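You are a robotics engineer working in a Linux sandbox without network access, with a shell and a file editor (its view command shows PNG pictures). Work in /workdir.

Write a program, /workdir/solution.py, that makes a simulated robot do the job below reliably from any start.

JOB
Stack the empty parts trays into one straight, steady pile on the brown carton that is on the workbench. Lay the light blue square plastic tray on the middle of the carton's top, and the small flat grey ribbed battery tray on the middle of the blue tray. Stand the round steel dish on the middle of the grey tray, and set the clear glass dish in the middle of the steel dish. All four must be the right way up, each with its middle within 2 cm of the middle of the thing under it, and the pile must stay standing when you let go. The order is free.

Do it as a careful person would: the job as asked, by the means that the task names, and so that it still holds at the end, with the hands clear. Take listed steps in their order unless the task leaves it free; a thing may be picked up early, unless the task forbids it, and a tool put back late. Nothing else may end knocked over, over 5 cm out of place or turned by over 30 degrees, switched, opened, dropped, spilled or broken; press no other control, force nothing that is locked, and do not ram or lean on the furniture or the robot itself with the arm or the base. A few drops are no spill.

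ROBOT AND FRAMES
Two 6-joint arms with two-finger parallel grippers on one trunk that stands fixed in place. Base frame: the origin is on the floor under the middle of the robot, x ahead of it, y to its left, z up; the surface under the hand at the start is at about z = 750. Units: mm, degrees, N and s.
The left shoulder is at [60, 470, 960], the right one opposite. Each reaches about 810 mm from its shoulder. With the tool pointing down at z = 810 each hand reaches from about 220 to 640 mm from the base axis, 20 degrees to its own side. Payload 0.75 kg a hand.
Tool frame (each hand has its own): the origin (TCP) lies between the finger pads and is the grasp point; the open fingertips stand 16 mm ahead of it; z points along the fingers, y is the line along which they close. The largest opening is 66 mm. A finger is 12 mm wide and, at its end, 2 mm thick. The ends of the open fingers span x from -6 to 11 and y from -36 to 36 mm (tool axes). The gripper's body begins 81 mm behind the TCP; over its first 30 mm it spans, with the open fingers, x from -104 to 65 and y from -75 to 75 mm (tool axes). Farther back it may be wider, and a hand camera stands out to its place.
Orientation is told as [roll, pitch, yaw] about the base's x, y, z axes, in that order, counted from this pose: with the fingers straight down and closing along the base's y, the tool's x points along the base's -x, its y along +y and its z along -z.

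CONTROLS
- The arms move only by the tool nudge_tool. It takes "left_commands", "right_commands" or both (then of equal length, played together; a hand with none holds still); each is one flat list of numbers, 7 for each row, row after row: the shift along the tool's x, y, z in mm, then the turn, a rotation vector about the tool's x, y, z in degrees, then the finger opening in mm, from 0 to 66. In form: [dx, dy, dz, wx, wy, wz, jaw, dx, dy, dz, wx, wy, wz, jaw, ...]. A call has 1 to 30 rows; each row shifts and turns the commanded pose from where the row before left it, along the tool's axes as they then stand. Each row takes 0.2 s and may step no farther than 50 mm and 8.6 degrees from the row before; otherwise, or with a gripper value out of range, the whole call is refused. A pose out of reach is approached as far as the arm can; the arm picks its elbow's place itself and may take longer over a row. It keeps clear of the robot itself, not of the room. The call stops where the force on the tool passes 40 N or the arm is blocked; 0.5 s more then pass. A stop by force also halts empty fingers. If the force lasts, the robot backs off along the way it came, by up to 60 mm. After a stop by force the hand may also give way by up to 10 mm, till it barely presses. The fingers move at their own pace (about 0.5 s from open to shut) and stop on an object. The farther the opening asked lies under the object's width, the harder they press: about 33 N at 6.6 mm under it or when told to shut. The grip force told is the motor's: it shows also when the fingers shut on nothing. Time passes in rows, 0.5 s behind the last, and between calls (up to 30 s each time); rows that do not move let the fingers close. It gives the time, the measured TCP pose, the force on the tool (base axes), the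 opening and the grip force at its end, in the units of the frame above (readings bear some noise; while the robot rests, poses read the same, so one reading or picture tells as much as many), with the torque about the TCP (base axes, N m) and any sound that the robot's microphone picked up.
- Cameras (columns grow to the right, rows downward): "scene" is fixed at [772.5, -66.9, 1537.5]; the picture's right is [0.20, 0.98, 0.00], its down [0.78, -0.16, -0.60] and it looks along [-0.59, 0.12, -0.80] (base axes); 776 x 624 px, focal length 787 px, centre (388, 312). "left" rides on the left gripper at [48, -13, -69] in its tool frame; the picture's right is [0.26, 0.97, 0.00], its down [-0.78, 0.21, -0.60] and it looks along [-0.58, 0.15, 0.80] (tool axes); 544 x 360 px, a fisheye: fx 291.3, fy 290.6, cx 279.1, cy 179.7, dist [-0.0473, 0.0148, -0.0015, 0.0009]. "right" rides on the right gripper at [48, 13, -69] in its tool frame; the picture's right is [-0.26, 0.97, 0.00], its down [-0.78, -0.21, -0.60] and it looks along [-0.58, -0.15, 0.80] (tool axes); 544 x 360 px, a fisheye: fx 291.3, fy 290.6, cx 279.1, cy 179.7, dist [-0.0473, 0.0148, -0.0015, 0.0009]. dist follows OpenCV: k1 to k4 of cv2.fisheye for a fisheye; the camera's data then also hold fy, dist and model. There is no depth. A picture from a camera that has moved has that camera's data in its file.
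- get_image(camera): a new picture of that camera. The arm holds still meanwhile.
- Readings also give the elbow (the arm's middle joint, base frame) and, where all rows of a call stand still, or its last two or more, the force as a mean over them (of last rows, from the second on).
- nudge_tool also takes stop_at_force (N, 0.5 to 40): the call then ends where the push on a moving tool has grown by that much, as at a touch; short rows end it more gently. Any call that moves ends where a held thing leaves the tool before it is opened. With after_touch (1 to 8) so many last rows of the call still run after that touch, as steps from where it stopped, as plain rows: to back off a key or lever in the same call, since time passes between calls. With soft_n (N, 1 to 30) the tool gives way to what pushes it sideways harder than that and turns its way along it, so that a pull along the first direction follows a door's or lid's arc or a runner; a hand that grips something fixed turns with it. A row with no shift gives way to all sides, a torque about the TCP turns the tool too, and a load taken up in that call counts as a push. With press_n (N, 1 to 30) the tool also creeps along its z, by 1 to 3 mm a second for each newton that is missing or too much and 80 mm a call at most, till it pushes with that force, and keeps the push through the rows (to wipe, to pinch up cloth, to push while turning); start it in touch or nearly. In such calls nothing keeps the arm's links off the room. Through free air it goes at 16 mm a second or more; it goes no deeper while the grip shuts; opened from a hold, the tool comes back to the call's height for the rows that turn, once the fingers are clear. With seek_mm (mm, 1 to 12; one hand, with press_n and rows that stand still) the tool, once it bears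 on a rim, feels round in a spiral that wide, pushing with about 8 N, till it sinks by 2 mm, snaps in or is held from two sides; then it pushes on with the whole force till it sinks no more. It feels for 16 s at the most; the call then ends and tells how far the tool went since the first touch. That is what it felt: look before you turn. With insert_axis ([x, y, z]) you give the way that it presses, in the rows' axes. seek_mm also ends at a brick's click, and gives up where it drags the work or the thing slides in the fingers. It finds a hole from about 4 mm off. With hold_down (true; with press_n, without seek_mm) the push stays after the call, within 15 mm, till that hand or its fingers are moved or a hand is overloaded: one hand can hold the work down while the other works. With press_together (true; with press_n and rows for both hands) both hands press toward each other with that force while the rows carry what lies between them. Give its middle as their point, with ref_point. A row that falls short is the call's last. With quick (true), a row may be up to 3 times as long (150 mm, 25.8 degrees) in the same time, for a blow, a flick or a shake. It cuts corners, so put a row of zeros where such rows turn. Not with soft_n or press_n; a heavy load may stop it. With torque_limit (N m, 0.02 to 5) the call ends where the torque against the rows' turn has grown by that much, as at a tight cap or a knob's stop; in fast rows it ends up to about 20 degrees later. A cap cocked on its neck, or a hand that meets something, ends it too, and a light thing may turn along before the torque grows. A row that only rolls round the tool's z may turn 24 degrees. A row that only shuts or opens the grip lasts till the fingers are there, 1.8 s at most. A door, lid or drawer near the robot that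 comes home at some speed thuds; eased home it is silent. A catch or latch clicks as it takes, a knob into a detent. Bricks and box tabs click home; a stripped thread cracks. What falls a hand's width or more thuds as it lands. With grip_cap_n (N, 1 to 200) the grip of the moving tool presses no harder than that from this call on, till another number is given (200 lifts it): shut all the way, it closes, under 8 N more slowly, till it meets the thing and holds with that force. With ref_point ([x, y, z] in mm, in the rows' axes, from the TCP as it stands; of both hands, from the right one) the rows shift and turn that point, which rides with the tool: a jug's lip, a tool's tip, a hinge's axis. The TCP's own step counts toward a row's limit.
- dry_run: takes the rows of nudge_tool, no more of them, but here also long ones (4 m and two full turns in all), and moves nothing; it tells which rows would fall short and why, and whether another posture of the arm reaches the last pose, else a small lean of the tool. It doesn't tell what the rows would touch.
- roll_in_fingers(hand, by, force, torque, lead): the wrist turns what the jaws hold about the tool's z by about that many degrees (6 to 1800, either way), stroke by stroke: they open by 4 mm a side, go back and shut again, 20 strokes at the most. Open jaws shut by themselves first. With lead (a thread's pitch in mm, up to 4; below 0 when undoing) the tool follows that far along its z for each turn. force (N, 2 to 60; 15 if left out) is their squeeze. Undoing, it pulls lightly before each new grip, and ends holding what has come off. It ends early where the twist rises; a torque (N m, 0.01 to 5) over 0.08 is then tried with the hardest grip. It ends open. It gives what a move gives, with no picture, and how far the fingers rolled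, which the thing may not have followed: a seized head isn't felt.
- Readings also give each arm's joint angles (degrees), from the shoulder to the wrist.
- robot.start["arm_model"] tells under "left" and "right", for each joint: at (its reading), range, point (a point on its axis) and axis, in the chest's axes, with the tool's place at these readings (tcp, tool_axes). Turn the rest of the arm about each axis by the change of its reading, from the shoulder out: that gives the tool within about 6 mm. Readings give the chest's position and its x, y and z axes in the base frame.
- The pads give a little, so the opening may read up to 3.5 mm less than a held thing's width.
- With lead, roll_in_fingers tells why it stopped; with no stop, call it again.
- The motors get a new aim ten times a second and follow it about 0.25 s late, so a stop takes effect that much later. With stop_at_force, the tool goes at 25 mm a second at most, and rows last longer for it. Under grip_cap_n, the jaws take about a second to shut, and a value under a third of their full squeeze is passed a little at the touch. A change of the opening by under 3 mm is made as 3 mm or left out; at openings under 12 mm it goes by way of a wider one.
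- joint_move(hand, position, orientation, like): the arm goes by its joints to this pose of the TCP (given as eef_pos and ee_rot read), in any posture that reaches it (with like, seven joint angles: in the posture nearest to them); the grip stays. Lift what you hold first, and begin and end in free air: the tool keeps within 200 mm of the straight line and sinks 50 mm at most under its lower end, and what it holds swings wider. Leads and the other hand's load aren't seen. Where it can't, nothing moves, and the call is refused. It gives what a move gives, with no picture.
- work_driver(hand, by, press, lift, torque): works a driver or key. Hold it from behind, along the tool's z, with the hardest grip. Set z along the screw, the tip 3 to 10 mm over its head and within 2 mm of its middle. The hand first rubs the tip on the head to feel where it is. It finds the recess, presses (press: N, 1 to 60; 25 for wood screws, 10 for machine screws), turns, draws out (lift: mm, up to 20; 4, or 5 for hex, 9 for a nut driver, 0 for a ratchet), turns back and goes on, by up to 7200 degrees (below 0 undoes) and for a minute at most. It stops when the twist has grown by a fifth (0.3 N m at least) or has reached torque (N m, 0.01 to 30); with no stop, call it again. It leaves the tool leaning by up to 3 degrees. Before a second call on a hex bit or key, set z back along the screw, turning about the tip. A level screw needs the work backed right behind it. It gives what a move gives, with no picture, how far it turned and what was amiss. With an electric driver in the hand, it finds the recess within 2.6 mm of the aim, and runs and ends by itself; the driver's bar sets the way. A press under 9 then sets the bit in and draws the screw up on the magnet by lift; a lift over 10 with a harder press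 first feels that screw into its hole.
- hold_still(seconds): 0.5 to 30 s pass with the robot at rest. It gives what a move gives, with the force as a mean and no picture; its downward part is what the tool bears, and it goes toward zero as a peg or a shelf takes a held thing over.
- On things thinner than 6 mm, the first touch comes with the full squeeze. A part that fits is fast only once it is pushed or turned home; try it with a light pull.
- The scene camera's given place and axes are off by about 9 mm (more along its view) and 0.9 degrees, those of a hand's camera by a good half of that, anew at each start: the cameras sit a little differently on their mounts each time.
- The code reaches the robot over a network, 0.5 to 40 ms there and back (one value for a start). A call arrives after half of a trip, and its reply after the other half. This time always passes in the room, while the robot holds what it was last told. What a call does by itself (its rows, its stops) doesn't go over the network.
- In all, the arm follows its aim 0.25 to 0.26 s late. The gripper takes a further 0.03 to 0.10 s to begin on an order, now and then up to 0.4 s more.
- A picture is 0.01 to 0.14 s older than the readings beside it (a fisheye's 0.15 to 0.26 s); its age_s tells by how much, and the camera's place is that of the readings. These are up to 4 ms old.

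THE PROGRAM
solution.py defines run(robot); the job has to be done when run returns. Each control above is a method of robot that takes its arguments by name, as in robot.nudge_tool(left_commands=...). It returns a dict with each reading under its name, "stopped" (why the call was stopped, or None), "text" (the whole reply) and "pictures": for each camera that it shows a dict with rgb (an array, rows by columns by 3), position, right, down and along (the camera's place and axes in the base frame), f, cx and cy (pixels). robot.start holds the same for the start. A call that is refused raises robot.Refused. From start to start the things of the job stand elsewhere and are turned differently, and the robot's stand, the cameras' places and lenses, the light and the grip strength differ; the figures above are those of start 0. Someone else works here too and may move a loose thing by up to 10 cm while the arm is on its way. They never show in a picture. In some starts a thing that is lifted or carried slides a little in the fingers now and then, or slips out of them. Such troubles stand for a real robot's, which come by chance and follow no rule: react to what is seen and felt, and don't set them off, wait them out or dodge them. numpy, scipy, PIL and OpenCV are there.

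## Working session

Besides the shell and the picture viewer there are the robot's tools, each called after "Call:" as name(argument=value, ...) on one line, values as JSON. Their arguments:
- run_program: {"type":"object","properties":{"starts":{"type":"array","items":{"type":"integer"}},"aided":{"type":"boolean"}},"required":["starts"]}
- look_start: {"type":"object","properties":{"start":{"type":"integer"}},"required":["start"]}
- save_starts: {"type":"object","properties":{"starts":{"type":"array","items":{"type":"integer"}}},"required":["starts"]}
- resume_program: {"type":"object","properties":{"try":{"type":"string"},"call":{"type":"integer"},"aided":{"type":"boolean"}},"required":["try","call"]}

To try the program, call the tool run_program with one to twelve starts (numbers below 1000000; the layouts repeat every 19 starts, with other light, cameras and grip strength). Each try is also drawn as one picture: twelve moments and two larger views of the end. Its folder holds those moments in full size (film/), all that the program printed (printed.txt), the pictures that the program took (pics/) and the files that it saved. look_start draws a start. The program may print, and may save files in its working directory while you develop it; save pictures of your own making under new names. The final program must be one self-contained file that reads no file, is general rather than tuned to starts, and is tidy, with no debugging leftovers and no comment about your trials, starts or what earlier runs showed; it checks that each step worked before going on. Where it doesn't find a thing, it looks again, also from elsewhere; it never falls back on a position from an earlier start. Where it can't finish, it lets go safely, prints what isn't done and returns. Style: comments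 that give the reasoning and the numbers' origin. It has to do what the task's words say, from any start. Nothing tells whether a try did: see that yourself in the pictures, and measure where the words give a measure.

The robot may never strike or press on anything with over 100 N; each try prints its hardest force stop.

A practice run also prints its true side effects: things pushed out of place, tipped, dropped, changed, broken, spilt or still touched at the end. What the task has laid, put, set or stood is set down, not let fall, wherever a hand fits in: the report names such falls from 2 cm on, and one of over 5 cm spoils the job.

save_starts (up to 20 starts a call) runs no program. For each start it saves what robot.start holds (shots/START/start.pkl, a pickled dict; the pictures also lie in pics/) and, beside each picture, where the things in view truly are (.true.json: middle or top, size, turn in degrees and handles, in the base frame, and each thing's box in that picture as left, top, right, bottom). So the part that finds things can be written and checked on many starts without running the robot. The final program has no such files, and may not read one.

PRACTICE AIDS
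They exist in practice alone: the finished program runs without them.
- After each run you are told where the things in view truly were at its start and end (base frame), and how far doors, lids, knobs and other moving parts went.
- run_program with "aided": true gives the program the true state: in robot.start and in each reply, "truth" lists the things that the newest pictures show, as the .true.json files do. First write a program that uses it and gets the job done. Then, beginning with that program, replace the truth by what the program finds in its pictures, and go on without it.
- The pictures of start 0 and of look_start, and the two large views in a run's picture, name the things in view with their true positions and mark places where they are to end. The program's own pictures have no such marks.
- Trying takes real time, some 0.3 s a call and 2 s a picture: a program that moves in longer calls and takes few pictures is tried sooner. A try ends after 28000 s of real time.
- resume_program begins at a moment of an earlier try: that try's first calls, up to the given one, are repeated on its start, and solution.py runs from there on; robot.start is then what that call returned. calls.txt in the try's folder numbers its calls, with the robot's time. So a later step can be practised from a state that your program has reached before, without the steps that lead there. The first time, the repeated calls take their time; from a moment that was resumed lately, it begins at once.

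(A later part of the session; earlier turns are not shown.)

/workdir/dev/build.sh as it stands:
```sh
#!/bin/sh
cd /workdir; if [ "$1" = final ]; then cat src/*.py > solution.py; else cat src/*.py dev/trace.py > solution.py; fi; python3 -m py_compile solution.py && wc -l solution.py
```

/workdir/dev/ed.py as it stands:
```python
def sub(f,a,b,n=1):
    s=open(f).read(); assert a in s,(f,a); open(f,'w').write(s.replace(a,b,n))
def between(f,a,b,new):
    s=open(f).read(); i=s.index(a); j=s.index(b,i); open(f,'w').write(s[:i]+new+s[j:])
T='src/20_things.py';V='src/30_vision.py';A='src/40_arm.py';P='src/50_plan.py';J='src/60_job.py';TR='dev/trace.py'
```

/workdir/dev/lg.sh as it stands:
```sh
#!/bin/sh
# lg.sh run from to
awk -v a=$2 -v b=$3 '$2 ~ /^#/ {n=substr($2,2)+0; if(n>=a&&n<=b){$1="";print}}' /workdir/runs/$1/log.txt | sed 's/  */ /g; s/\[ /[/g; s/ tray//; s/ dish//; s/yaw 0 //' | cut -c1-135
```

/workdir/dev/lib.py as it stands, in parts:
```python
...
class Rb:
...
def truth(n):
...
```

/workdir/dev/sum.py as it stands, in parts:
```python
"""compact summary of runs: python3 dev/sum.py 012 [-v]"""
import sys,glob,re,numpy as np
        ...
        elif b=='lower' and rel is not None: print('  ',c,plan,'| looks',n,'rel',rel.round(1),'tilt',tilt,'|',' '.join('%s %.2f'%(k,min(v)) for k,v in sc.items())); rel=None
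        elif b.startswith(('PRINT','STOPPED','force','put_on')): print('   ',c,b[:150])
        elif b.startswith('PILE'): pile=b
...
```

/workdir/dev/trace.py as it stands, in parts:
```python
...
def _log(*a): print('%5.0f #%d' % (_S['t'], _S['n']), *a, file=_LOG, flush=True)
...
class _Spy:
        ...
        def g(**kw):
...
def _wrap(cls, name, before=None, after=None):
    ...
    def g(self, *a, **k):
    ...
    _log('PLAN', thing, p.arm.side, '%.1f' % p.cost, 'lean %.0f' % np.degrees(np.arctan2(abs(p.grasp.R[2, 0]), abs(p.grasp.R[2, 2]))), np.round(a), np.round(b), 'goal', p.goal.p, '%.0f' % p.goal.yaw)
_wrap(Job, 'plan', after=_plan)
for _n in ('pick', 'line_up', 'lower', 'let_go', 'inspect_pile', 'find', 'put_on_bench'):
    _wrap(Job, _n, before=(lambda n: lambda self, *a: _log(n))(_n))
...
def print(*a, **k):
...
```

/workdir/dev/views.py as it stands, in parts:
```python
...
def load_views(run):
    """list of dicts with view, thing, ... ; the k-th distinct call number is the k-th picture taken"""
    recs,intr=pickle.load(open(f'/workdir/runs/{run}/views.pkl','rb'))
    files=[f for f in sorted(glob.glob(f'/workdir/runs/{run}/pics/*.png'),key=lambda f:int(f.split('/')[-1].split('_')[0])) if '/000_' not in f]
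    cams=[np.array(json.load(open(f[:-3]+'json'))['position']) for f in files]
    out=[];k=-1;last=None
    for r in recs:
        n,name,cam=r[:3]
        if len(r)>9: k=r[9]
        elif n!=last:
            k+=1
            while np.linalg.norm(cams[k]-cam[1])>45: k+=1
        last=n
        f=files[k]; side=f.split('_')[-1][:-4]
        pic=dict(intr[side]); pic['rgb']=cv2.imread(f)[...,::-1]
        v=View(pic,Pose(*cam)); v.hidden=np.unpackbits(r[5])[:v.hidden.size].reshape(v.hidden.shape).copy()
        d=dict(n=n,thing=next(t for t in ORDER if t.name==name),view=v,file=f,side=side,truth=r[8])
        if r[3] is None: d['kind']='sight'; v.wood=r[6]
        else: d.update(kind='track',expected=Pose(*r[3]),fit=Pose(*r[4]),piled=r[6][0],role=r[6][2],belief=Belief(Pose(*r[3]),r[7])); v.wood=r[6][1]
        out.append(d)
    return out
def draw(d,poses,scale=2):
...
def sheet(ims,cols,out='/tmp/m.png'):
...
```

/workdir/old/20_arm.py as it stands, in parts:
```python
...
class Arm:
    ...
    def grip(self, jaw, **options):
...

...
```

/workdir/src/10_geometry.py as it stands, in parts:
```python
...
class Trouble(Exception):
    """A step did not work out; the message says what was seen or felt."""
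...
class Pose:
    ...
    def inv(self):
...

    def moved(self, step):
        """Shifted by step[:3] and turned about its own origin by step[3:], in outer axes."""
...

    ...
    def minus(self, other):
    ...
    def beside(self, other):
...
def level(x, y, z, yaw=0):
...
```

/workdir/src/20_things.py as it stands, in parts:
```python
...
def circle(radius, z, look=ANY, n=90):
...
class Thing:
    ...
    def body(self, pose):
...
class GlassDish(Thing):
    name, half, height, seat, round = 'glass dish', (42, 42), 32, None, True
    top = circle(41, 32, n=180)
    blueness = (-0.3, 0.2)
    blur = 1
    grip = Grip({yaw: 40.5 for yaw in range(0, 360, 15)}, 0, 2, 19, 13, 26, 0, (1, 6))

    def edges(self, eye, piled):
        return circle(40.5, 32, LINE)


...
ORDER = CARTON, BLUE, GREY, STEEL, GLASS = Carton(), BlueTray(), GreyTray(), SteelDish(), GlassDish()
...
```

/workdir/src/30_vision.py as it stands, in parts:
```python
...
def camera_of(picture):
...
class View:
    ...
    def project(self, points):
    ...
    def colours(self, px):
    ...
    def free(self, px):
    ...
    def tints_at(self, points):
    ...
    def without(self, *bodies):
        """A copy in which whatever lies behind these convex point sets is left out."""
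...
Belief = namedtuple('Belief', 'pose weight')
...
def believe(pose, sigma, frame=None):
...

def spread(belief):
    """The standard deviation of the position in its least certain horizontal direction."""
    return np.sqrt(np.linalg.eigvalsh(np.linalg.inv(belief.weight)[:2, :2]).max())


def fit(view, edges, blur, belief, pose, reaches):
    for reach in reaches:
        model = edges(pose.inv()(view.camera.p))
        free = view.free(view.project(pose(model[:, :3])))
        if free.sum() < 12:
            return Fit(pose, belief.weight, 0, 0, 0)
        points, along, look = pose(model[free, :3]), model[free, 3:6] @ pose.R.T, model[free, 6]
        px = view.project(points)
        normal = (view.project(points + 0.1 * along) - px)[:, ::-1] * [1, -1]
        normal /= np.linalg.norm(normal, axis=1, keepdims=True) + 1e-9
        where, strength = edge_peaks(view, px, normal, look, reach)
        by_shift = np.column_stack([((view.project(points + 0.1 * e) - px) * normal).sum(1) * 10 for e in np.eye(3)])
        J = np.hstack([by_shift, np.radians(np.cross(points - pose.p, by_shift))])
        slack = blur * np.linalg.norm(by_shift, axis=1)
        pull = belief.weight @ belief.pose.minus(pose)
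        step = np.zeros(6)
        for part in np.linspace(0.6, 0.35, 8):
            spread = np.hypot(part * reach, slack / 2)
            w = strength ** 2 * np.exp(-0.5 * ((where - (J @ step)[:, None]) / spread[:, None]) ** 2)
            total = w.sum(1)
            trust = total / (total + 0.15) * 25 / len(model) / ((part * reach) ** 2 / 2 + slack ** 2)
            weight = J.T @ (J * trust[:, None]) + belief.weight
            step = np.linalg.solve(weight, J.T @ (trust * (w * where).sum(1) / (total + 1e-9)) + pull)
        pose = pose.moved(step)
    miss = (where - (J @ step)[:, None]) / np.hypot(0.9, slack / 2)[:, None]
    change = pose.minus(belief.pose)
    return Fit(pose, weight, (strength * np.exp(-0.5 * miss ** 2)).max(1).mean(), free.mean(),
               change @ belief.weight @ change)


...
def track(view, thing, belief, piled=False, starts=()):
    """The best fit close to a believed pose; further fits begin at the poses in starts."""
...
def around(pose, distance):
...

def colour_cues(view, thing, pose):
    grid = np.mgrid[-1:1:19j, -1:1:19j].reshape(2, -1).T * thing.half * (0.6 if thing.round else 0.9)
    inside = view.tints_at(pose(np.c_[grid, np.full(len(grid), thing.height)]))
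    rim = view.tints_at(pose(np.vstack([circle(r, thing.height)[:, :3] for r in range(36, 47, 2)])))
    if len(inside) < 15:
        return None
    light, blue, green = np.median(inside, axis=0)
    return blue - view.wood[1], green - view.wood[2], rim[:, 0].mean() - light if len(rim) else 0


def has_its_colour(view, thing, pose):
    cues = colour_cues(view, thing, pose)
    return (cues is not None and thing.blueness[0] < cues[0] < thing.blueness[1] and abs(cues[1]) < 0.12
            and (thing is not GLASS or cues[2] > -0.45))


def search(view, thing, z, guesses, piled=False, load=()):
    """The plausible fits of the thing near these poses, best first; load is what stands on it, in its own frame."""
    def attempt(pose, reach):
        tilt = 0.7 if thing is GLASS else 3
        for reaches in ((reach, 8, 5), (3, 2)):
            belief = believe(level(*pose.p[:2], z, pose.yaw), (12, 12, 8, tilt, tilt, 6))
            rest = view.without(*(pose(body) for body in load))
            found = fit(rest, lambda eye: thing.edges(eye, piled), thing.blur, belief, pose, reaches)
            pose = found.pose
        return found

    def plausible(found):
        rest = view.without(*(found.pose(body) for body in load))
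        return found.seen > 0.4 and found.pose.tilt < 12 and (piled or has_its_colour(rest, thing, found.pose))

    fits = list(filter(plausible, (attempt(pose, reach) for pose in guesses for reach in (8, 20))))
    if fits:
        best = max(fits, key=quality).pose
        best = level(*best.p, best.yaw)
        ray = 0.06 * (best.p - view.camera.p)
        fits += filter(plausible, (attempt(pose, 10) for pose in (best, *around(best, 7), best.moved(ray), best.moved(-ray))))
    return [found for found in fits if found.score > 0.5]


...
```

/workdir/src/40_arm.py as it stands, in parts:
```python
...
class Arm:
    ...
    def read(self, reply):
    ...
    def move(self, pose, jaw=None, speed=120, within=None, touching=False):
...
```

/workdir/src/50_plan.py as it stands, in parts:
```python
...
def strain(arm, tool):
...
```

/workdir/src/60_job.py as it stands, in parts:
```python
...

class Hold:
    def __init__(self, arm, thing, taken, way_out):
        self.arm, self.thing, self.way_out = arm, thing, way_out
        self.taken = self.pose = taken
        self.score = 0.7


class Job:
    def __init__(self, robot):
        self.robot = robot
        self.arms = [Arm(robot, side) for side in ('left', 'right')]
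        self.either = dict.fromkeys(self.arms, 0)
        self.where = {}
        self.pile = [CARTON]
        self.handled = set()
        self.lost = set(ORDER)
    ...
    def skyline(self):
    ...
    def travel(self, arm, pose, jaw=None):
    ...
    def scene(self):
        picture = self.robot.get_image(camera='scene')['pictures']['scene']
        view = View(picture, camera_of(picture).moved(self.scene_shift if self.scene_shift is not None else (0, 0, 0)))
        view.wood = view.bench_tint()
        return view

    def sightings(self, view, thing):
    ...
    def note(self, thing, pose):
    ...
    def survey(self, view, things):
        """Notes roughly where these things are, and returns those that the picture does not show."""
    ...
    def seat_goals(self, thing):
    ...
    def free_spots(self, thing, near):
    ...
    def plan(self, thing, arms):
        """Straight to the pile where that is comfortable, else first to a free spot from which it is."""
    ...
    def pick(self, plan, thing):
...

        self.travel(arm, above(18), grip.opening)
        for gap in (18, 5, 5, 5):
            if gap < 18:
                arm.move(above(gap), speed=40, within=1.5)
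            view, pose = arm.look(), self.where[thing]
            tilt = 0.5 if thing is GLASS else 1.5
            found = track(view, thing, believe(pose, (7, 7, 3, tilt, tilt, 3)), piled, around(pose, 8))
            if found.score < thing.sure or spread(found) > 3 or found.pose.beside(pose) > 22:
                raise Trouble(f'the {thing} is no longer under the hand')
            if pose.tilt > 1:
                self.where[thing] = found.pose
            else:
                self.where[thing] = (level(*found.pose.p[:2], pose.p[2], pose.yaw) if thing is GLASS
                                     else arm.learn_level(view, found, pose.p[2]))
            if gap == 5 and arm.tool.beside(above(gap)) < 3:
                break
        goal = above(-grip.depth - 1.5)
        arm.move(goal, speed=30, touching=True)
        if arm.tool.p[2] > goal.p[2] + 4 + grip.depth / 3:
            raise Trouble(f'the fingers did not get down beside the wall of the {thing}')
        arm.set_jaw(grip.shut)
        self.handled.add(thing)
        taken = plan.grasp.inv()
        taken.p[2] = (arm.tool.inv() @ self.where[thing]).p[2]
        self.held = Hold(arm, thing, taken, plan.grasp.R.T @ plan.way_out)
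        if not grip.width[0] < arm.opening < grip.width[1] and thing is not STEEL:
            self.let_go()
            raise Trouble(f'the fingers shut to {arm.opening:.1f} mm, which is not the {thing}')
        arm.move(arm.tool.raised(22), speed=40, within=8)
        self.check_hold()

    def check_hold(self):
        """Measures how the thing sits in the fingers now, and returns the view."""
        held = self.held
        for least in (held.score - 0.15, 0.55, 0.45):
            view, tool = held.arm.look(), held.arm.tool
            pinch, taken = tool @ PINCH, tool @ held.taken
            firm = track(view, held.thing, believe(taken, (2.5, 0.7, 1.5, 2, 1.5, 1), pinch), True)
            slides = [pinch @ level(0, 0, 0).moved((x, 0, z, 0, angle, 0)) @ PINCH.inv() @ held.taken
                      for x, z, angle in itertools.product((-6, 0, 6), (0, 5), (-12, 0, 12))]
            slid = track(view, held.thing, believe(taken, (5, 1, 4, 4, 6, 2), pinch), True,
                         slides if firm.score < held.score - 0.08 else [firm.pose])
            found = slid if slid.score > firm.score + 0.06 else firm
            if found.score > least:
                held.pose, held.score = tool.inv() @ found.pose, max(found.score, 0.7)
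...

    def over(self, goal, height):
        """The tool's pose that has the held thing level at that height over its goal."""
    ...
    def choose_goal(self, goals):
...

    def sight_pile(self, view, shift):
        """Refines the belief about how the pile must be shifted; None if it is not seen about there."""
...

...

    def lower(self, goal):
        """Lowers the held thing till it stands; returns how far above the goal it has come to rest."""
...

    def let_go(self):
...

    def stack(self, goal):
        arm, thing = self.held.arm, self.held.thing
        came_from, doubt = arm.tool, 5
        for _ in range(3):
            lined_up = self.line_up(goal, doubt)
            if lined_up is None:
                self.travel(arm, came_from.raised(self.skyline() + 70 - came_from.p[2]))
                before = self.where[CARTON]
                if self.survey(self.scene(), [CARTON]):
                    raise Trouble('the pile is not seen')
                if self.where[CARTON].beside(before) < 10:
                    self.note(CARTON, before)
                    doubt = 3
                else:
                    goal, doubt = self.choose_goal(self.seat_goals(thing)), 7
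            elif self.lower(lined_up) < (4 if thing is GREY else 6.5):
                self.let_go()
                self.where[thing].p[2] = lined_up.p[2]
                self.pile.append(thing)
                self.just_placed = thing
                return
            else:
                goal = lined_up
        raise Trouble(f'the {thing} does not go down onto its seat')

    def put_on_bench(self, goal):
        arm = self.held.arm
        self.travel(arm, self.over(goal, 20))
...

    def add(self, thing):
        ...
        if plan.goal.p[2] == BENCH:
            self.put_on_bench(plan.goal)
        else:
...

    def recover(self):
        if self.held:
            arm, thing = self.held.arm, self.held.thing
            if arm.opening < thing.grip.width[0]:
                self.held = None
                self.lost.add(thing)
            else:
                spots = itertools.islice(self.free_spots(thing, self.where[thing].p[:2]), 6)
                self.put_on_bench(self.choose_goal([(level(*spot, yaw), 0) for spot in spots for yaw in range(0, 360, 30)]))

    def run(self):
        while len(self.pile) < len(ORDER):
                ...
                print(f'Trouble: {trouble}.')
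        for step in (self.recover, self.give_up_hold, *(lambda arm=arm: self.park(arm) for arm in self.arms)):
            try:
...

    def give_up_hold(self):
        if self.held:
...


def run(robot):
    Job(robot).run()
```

```bash
cd /workdir && cat > dev/t6.py <<'EOF'
exec(open('/workdir/dev/views.py').read())
np.set_printoptions(precision=2,suppress=True,linewidth=200)
V=load_views('014_start2'); ims=[]
for d in V:
    if d['n'] in (3,5,11) and d['thing'] in (BLUE,STEEL) and d['truth']:
        t=d['truth']; v=d['view']; th=d['thing']; T=level(*t['centre'][:2],t['foot_top_z'][0],t['yaw'])
        f=track(v,th,believe(T,(15,15,8,3,3,5)),True,around(T,15)); g=track(v,th,believe(f.pose,(5,5,8,3,3,5)),False)
        print(d['n'],th,v.wood,'%.2f %.2f seen %.2f'%(f.score,g.score,g.seen),np.array(colour_cues(v,th,f.pose) or 0))
        if th is BLUE: ims.append(draw(d,[],1))
sheet(ims,2)
EOF
python3 dev/t6.py
```

```text
3 blue tray [ 5.57 -0.05  0.02] 0.45 0.46 seen 1.00 [ 0.21  0.06 -0.05]
3 steel dish [ 5.57 -0.05  0.02] 0.82 0.61 seen 1.00 [ 0.05 -0.02 -0.34]
5 blue tray [ 5.6 -0.   0. ] 0.66 0.66 seen 0.37 [ 0.23  0.02 -0.04]
5 steel dish [ 5.6 -0.   0. ] 0.00 0.00 seen 0.00 0
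11 blue tray [ 5.6 -0.   0. ] 0.35 0.36 seen 0.95 [-0.01  0.01 -0.05]
```

View /tmp/m.png

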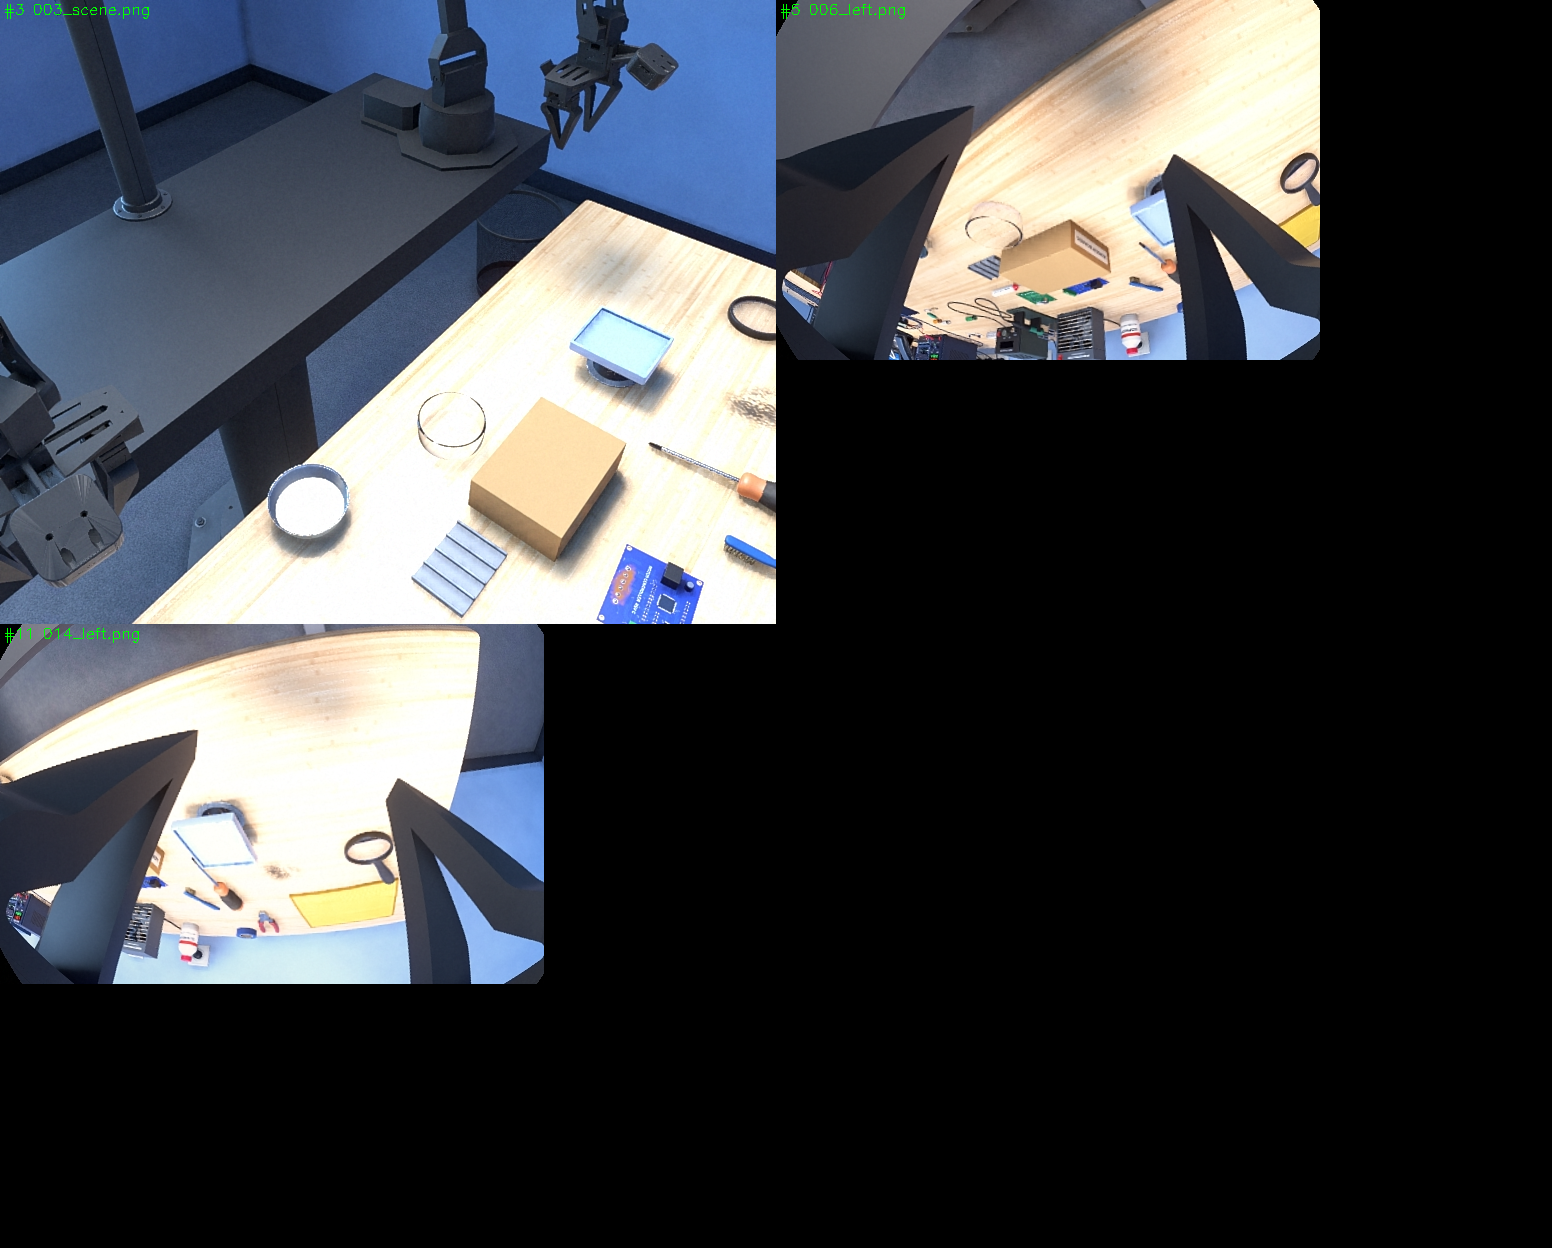

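```bash
cd /workdir && cat > dev/t7.py <<'EOF'
exec(open('/workdir/dev/views.py').read())
import os
rows=[]
for n in range(39):
    st=Rb(n).start; r=[]
    for c in ('scene','left','right'):
        pic=st['pictures'][c]; v=View(pic,camera_of(pic)); P=np.array([(x,y,750) for x in range(300,600,8) for y in range(-350,350,8)]); px=v.project(P); col=v.colours(px[None])[0][v.free(px)]-16
        l=col.mean(1); col=col[l>0.6*np.percentile(l,80)]
        r.append(np.median(col,0).round().astype(int))
    rows.append(r)
R=np.array(rows)
for i,c in enumerate(('scene','left','right')):
    o=np.argsort(R[:,i].sum(1)); print(c,' '.join('%d:%s'%(k,R[k,i]) for k in [*o[:3],o[19],*o[-5:]]))
# colour cues of true things in close hand looks
out={}
for run in sorted(os.listdir('runs')):
    if run[:3] not in('012','013','014'): continue
    for d in load_views(run):
        if d['kind']=='sight' and d['truth'] and d['side']!='scene':
            t=d['truth']; v=d['view']; th=d['thing']; T=level(*t['centre'][:2],t['foot_top_z'][0],t['yaw'])
            if th is CARTON or np.linalg.norm(v.camera.p-T.p)>300: continue
            f=track(v,th,believe(T,(10,10,5,2,2,5)),False,around(T,12)); c=colour_cues(v,th,f.pose)
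            if c: out.setdefault(th.name,[]).append((run[-7:],f.score,*c))
for k,a in out.items():
    A=np.array([x[1:] for x in a]); print(k,len(a),'min',A.min(0),'med',np.median(A,0),'max',A.max(0))
EOF
python3 dev/t7.py
```

```text
scene 23:[188 173 149] 27:[197 171 144] 30:[199 168 148] 35:[221 195 166] 25:[247 214 184] 33:[243 221 193] 24:[248 222 188] 14:[251 225 189] 2:[254 254 245]
left 30:[151 133 117] 15:[152 138 125] 17:[176 155 139] 3:[221 197 175] 21:[241 239 212] 33:[253 246 216] 25:[253 248 223] 36:[254 251 223] 2:[255 255 254]
right 19:[189 163 138] 23:[192 167 139] 11:[198 175 142] 29:[212 199 185] 28:[254 233 199] 37:[255 249 206] 24:[254 246 211] 14:[254 251 217] 22:[254 254 219]
blue tray 14 min [ 0.75  0.37 -0.08 -0.04] med [ 0.83  0.87 -0.06 -0.02] max [ 0.86  0.94 -0.01  0.01]
grey tray 20 min [ 0.79  0.36 -0.08  0.03] med [ 0.83  0.45 -0.05  0.08] max [ 0.86  0.56 -0.05  0.21]
steel dish 17 min [ 0.83  0.51 -0.07 -0.16] med [ 0.86  0.64 -0.06 -0.09] max [ 0.9   0.72 -0.05 -0.07]
glass dish 12 min [ 0.82 -0.15 -0.05 -0.08] med [ 0.85  0.1  -0.03  0.  ] max [ 0.91  0.16 -0.01  0.04]
```

```bash
cd /workdir && python3 - <<'EOF'
exec(open('dev/ed.py').read())
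between(V,'def colour_cues(','def search(','''def has_its_colour(view, thing, pose):
    grid = np.mgrid[-1:1:19j, -1:1:19j].reshape(2, -1).T * thing.half * (0.6 if thing.round else 0.9)
    inside = view.tints_at(pose(np.c_[grid, np.full(len(grid), thing.height)]))
    if len(inside) < 15:
        return False
    light, blue, green = np.median(inside, axis=0)
    if thing is GLASS:
        rim = view.tints_at(pose(np.vstack([circle(r, thing.height)[:, :3] for r in range(36, 47, 2)])))
        if len(rim) and rim[:, 0].mean() < light - 0.45:
            return False
    if light > 5.52 and thing in (BLUE, STEEL):
        return True
    return thing.blueness[0] < blue - view.wood[1] < thing.blueness[1] and abs(green - view.wood[2]) < 0.14


''')
sub(T,"blueness = (-0.3, 0.2)","blueness = (-0.3, 0.28)")

between(J,'class Hold:','class Job:','''class Hold:
    def __init__(self, arm, thing, origin, taken, way_out):
        self.arm, self.thing, self.origin, self.way_out = arm, thing, origin, way_out
        self.taken = self.pose = taken
        self.score = 0.7
        self.view = None


''')
sub(J,"Hold(arm, thing, taken,","Hold(arm, thing, self.where[thing], taken,")
sub(J,'''        """Measures how the thing sits in the fingers now, and returns the view."""''','''        """Measures how the thing sits in the fingers now, and keeps the view."""''')
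sub(J,'''                return view
            held.arm.set_jaw''','''                held.view = view
                return
            held.arm.set_jaw''')
between(J,'    def sight_pile(','    def lower(','''    def marks(self):
        """The layers by which the pile is sighted, each with the last view less whatever covers that layer."""
        held = self.held
        for mark in {BLUE: [CARTON], GLASS: [BLUE, STEEL]}.get(held.thing, [BLUE, CARTON]):
            covers = [layer.body(self.where[layer]) for layer in self.pile[self.pile.index(mark) + 1:]]
            covers += [] if mark is STEEL else [held.thing.body(held.arm.tool @ held.pose)]
            yield mark, held.view.without(*covers)

    def sight_pile(self, weight):
        """Corrects the pile's place by a new picture; returns the new weight, or None if the picture disagrees."""
        self.check_hold()
        for mark, view in self.marks():
            if mark is CARTON and self.held.thing is not BLUE and spread(weight) < 2:
                break
            before = self.where[mark]
            found = track(view, mark, Belief(before, loosened(weight, (1.2, 1.2, 1, 0.3, 0.3, 0.5))), True, around(before, 7))
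            if found.seen > 0.08:
                if found.score < mark.sure:
                    return None
                shift = level(*found.pose.p[:2], before.p[2], found.pose.yaw) @ before.inv()
                self.where.update({layer: shift @ self.where[layer] for layer in self.pile})
                weight = found.weight
        return weight

    def vantage(self, goal):
        """A tool pose above the goal, shifted so that the held thing leaves edges of the pile free in both directions."""
        arm, thing = self.held.arm, self.held.thing
        mark, pose = (CARTON, self.where[CARTON]) if thing is BLUE else (BLUE, self.where[BLUE])
        blind = self.held.view.without(thing.body(arm.tool @ self.held.pose))

        def worth(offset):
            tool = self.over(goal.moved(offset), 50)
            blind.camera = tool @ arm.mount
            along = mark.top[blind.free(blind.project(pose(mark.top[:, :3]))), 3:5]
            shown = np.linalg.eigvalsh(along.T @ along)[0] / len(mark.top)
            return min(shown, 0.15) - np.linalg.norm(offset) / 1500 - min(strain(arm, tool), 1e3) / 200

        offsets = [(r * np.cos(a), r * np.sin(a), 0) for r in (0, 25, 50) for a in np.radians(range(0, 360, 45))]
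        return self.over(goal.moved(max(offsets, key=worth)), 50)

    def line_up(self, seat, weight, confirmed):
        """Brings the held thing to just over its seat; False if a picture on the way shows the pile elsewhere."""
        arm, thing = self.held.arm, self.held.thing
        rim = thing.under.height - thing.under.seat
        for gap in (25, 6, 6, 6, 6):
            arm.move(self.over(self.where[CARTON] @ seat, rim + gap), speed=60 if gap > 6 else 40,
                     within=1.5 if gap == 6 else 4)
            sighted = self.sight_pile(weight)
            if sighted is None and not confirmed:
                return False
            weight = weight if sighted is None else sighted
            error = (arm.tool @ self.held.pose).minus(self.where[CARTON] @ seat)
            if gap == 6 and np.hypot(*error[:2]) < (2 if rim else 3) and np.abs(error[3:]).max() < 3:
                break
        return True

''')
between(J,'    def stack(','    def put_on_bench(','''    def stack(self, goal):
        arm, thing = self.held.arm, self.held.thing
        seat, last_seen = self.where[CARTON].inv() @ goal, None
        for _ in range(5):
            before = self.where[CARTON]
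            self.travel(arm, self.vantage(before @ seat))
            weight = self.sight_pile(believe(before, (7, 7, 2, 1, 1, 2)).weight)
            if weight is None or spread(weight) > 4 or self.where[CARTON].beside(before) > 22:
                self.note(CARTON, before)
                self.travel(arm, self.over(self.held.origin, self.skyline() + 50 - self.held.origin.p[2]))
                self.check_hold()
                if self.survey(self.scene(), [CARTON]):
                    raise Trouble('the pile is not seen')
                seat = self.where[CARTON].inv() @ self.choose_goal(self.seat_goals(thing))
                continue
            confirmed, last_seen = last_seen and self.where[CARTON].beside(last_seen) < 4, self.where[CARTON]
            if self.line_up(seat, weight, confirmed):
                goal = self.where[CARTON] @ seat
                if self.lower(goal) < (4 if thing is GREY else 6.5):
                    self.let_go()
                    self.where[thing].p[2] = goal.p[2]
                    self.pile.append(thing)
                    self.just_placed = thing
                    return
        raise Trouble(f'the {thing} does not go down onto its seat')

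''')
sub(J,"    def put_on_bench(self, goal):","    def set_aside(self, goal):")
sub(J,"            self.put_on_bench(plan.goal)","            self.set_aside(plan.goal)")
between(J,'    def recover(','    def run(self):','''    def recover(self):
        if self.held:
            arm, thing, origin = self.held.arm, self.held.thing, self.held.origin
            if arm.opening < thing.grip.width[0]:
                self.held = None
                self.lost.add(thing)
            else:
                self.set_aside(origin)

''')
between(J,'    def give_up_hold(','def run(robot)','\n')
sub(J,"(self.recover, self.give_up_hold, ","(self.recover, ")
between(V,'def spread(','def fit(','''def loosened(weight, sigma):
    return np.linalg.inv(np.linalg.inv(weight) + np.diag(sigma) ** 2)


def spread(weight):
    """The standard deviation of the position in its least certain horizontal direction."""
    return np.sqrt(np.linalg.eigvalsh(np.linalg.inv(weight)[:2, :2]).max())


''')
sub(J,"spread(found) > 3","spread(found.weight) > 3")
sub(TR,"'put_on_bench'","'set_aside'")
sub('dev/sum.py',"'put_on'","'set_as'")
sub(TR,"_wrap(Job, 'plan', after=_plan)","_wrap(Job, 'plan', after=_plan)\n_wrap(Job, 'vantage', after=lambda self, o, goal: _log('vantage', (o @ self.held.pose).p - goal.p))")
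EOF
grep -n "colour_cues" -r src dev/*.py | cut -c1-80; sh dev/build.sh
```

```text
dev/t4.py:12:    print(g.p,'%.0f'%g.yaw,'->',p.minus(T),'%.2f %.2f'%(f.score,f.s
dev/t6.py:8:        print(d['n'],th,v.wood,'%.2f %.2f seen %.2f'%(f.score,g.scor
dev/t7.py:22:            f=track(v,th,believe(T,(10,10,5,2,2,5)),False,around(T,
1187 solution.py
```

```bash
cd /workdir && dev/lg.sh 014_start7 46 62 | grep -v 'hold+' | cut -c1-120; cat > dev/t8.py <<'EOF'
import glob,re,numpy as np
out={}
for d in sorted(glob.glob('/workdir/runs/01[2-9]*')):
    L=open(d+'/log.txt').read().split('\n')
    for i,l in enumerate(L):
        if ' PILE ' in l and 'track' in L[i-1]:
            m=re.search(r'track (\w+) \w+ ([\d.]+) ([\d.]+) s(\d+) \[(.*?)\] err \[(.*?)\] yaw (\S+) tilt (\S+)/(\d+)',L[i-1])
            if m:
                s=[float(x) for x in m[5].split()]
                out.setdefault(m[1],[]).append((float(m[2]),float(m[3]),s[2],float(m[8])))
for k,a in out.items(): A=np.array(a); print(k,len(a),'score,seen,dz,tilt min',A.min(0),'max',A.max(0))
EOF
python3 dev/t8.py; cat > dev/t9.py <<'EOF'
exec(open('/workdir/dev/views.py').read())
import os
for run in sorted(os.listdir('runs')):
    if run[:3] not in('013','014'): continue
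    d=load_views(run)[0]; v=d['view']; n=int(run.split('start')[1]); T=truth(n)
    f=max(search(v,CARTON,750,[T[CARTON],*around(T[CARTON],20)]),key=quality); v.camera=v.camera.moved(np.r_[(T[CARTON].p-f.pose.p)[:2],0])
    job=Job.__new__(Job); job.where=T; job.scene=lambda:v
    print(run,*['%s %s'%(th.name[:5],[tuple(s[:2].astype(int).tolist()) for s in itertools.islice(job.free_spots(th,(330,0)),4)]) for th in (BLUE,GREY)])
EOF
python3 dev/t9.py
```

```text
 #47 track grey 0.76 0.81 s0 [-0. 0.1 0.8 -0.5 0.2 -0. ] err [2.8 2.8 0.8] tilt 0.5/0 sp0.6
 #48 move touch [0.5 -0.1 1.7 0.2 -0.2 0.2]
 #49 jaw 30 41.9 28.0 bias [-0.9 -0.1 -0.4 3. 0.4 1.4]
 #50 move [-1.4 -0.6 -2. -0.1 0.6 -0.2]
 #51 hold grey 0.75 0.66 s0 [-0.1 -0.1 0.1 -0.6 -0. 0.2] err [2.2 3.7 0.7] tilt 0.5/0 sp0.6
 #51 line_up
 #52 STOPPED stopped in row 5 (right hand): the held thing left the tool; the commanded pose is now the measured one
 #52 PRINT Trouble: the right arm was stopped: stopped in row 5 (right hand): the held thing left the tool; the commande
 #52 find
 #54 sight grey 0.84 1.00 z750 err [-4.9 -1.2 -18.3] tilt 1.1/0 | 0.52 1.00 z808 err [-46.4 187.2 55.1] yaw 7 tilt 2.4/0
 #54 PLAN grey right 2.7 lean 22 [436. -30. 34. 73.] [558. 18. 58. -51.] goal [425.5 36.2 808.5] 92
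 #54 inspect_pile
 #56 sight carton 0.70 0.72 z750 err [0.8 6. -0.1] tilt 0.9/0 | 0.57 0.73 z750 err [-11.8 5.7 -0.1] yaw 1 tilt 2.3/0
 #56 track blue 0.77 0.97 s0 [-0.3 -0.8 -0.3 0.1 0.1 -0.2] err [-0.5 5.4 -0.3] yaw 1 tilt 0.1/0 sp0.8
 #56 PILE carto [424. 33. 750.] t0 blue [427. 34. 800.] t0
 #58 sight grey 0.87 1.00 z750 err [2. 4.3 -1.7] tilt 0.4/0 | 0.53 0.95 z750 err [3.4 24.7 -1.6] yaw 0 tilt 0.8/0
 #58 PLAN grey right 2.8 lean 22 [446. -29. 35. 71.] [560. 18. 58. -50.] goal [426.5 39.4 808.5] 92
 #58 pick
 #61 track grey 0.78 0.86 s0 [0.1 -1.5 0.8 -0.4 0.4 -0.6] err [3.1 3.2 0.8] yaw -0 tilt 0.5/0 sp0.6
blue 31 score,seen,dz,tilt min [ 0.64  0.97 -1.5   0.1 ] max [0.86 1.   1.1  1.6 ]
grey 28 score,seen,dz,tilt min [ 0.52  1.   -2.3   0.  ] max [0.78 1.   2.9  2.4 ]
steel 24 score,seen,dz,tilt min [ 0.71  1.   -2.8   0.1 ] max [0.8 1.  1.5 0.8]
glass 12 score,seen,dz,tilt min [ 0.6  1.  -0.   0.4] max [0.89 1.   1.   2.9 ]
013_start15 blue  [(330, -180), (390, -180), (330, -240), (310, -300)] grey  [(330, 0), (330, -60), (310, 60), (330, -120)]
013_start4 blue  [(410, -140), (390, -200), (390, -260), (350, -300)] grey  [(370, -20), (350, -80), (410, -60), (390, -120)]
013_start5 blue  [(350, -40), (350, -100), (390, -140), (350, -180)] grey  [(330, -20), (370, -60), (350, -120), (410, -100)]
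013_start8 blue  [(330, -180)] grey  [(310, 80), (410, -40), (370, -140), (330, -180)]
013_start9 blue  [(510, 0)] grey  [(470, 0), (470, -60), (370, -160), (450, -120)]
014_start10 blue  [(310, 120), (310, -220), (410, -220), (470, -260)] grey  [(290, 20), (310, 80), (330, 140), (470, -80)]
014_start11 blue  [(470, 100), (390, -380)] grey  [(350, -80), (290, -100), (410, -80), (330, -140)]
014_start2 blue  [(370, 140), (390, 400)] grey  [(350, 120), (350, 180), (350, 240), (350, 300)]
014_start4 blue  [(410, -140), (390, -200), (390, -260), (350, -300)] grey  [(370, -20), (350, -80), (410, -60), (390, -120)]
014_start6 blue  [(370, -100), (530, 180)] grey  [(350, -60), (390, -100), (350, -140), (430, -140)]
014_start7 blue  [(330, -240), (330, -300), (390, -300)] grey  [(370, -200), (310, -220), (410, -240), (350, -260)]
numpy/_core/fromnumeric.py:3860: RuntimeWarning: Mean of empty slice.
  return _methods._mean(a, axis=axis, dtype=dtype,
numpy/_core/_methods.py:144: RuntimeWarning: invalid value encountered in divide
  ret = ret.dtype.type(ret / rcount)
```

```bash
cd /workdir && cat > dev/t10.py <<'EOF'
exec(open('/workdir/dev/views.py').read())
import os
out={}; ims=[]
for run in sorted(os.listdir('runs')):
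    if run[:3] not in('012','013','014'): continue
    V=load_views(run)
    for n in sorted({d['n'] for d in V if d['kind']=='sight' and d['thing'] is CARTON and d['side']!='scene'}):
        D=[d for d in V if d['n']==n and d['kind']=='track']
        if not D: continue
        d=D[-1]; top=d['thing']
        if top is GREY:
            f=track(d['view'],top,d['belief'],True,around(d['expected'],6))
            if f.score<0.6: ims.append(draw(d,[],2)[60:420,300:800]); ims.append(draw(d,[(top,f.pose)],2)[60:420,300:800]); print(run,n,f.score)
        if top is GLASS: continue
        nxt=ORDER[ORDER.index(top)+1]; p=level(*d['fit'].p[:2],d['expected'].p[2]+top.seat,d['fit'].yaw+90); tilt=4 if nxt is GLASS else 1
        f=track(d['view'],nxt,believe(p,(4,4,2,tilt,tilt,3)),True,around(p,6)); e=f.pose.minus(p)
        out.setdefault(nxt.name,[]).append((f.score,np.hypot(*e[:2]),e[2],f.pose.tilt))
for k,a in out.items(): A=np.array(a); print(k,'ABSENT',len(a)); print(A[np.argsort(-A[:,0])[:3]])
if ims: sheet(ims[:6],2)
EOF
python3 dev/t10.py
```

```text
012_start0 77 0.5833376730597627
013_start15 66 0.580398671557573
014_start6 68 0.5841081732674193
014_start6 70 0.5720144978960486
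014_start7 87 0.515903018447967
014_start7 89 0.5196059587618804
grey tray ABSENT 31
[[ 0.4   8.5  -0.87  0.01]
 [ 0.39  9.9   1.95  1.13]
 [ 0.39 10.03  2.71  1.38]]
steel dish ABSENT 28
[[ 0.46 16.03 -5.32  0.46]
 [ 0.44 12.59 -2.03  0.63]
 [ 0.44 12.05 -1.93  0.4 ]]
glass dish ABSENT 24
[[ 0.32 11.63 -2.46  5.27]
 [ 0.27 11.53 -3.28  6.16]
 [ 0.25 10.89 -2.35  4.65]]
```

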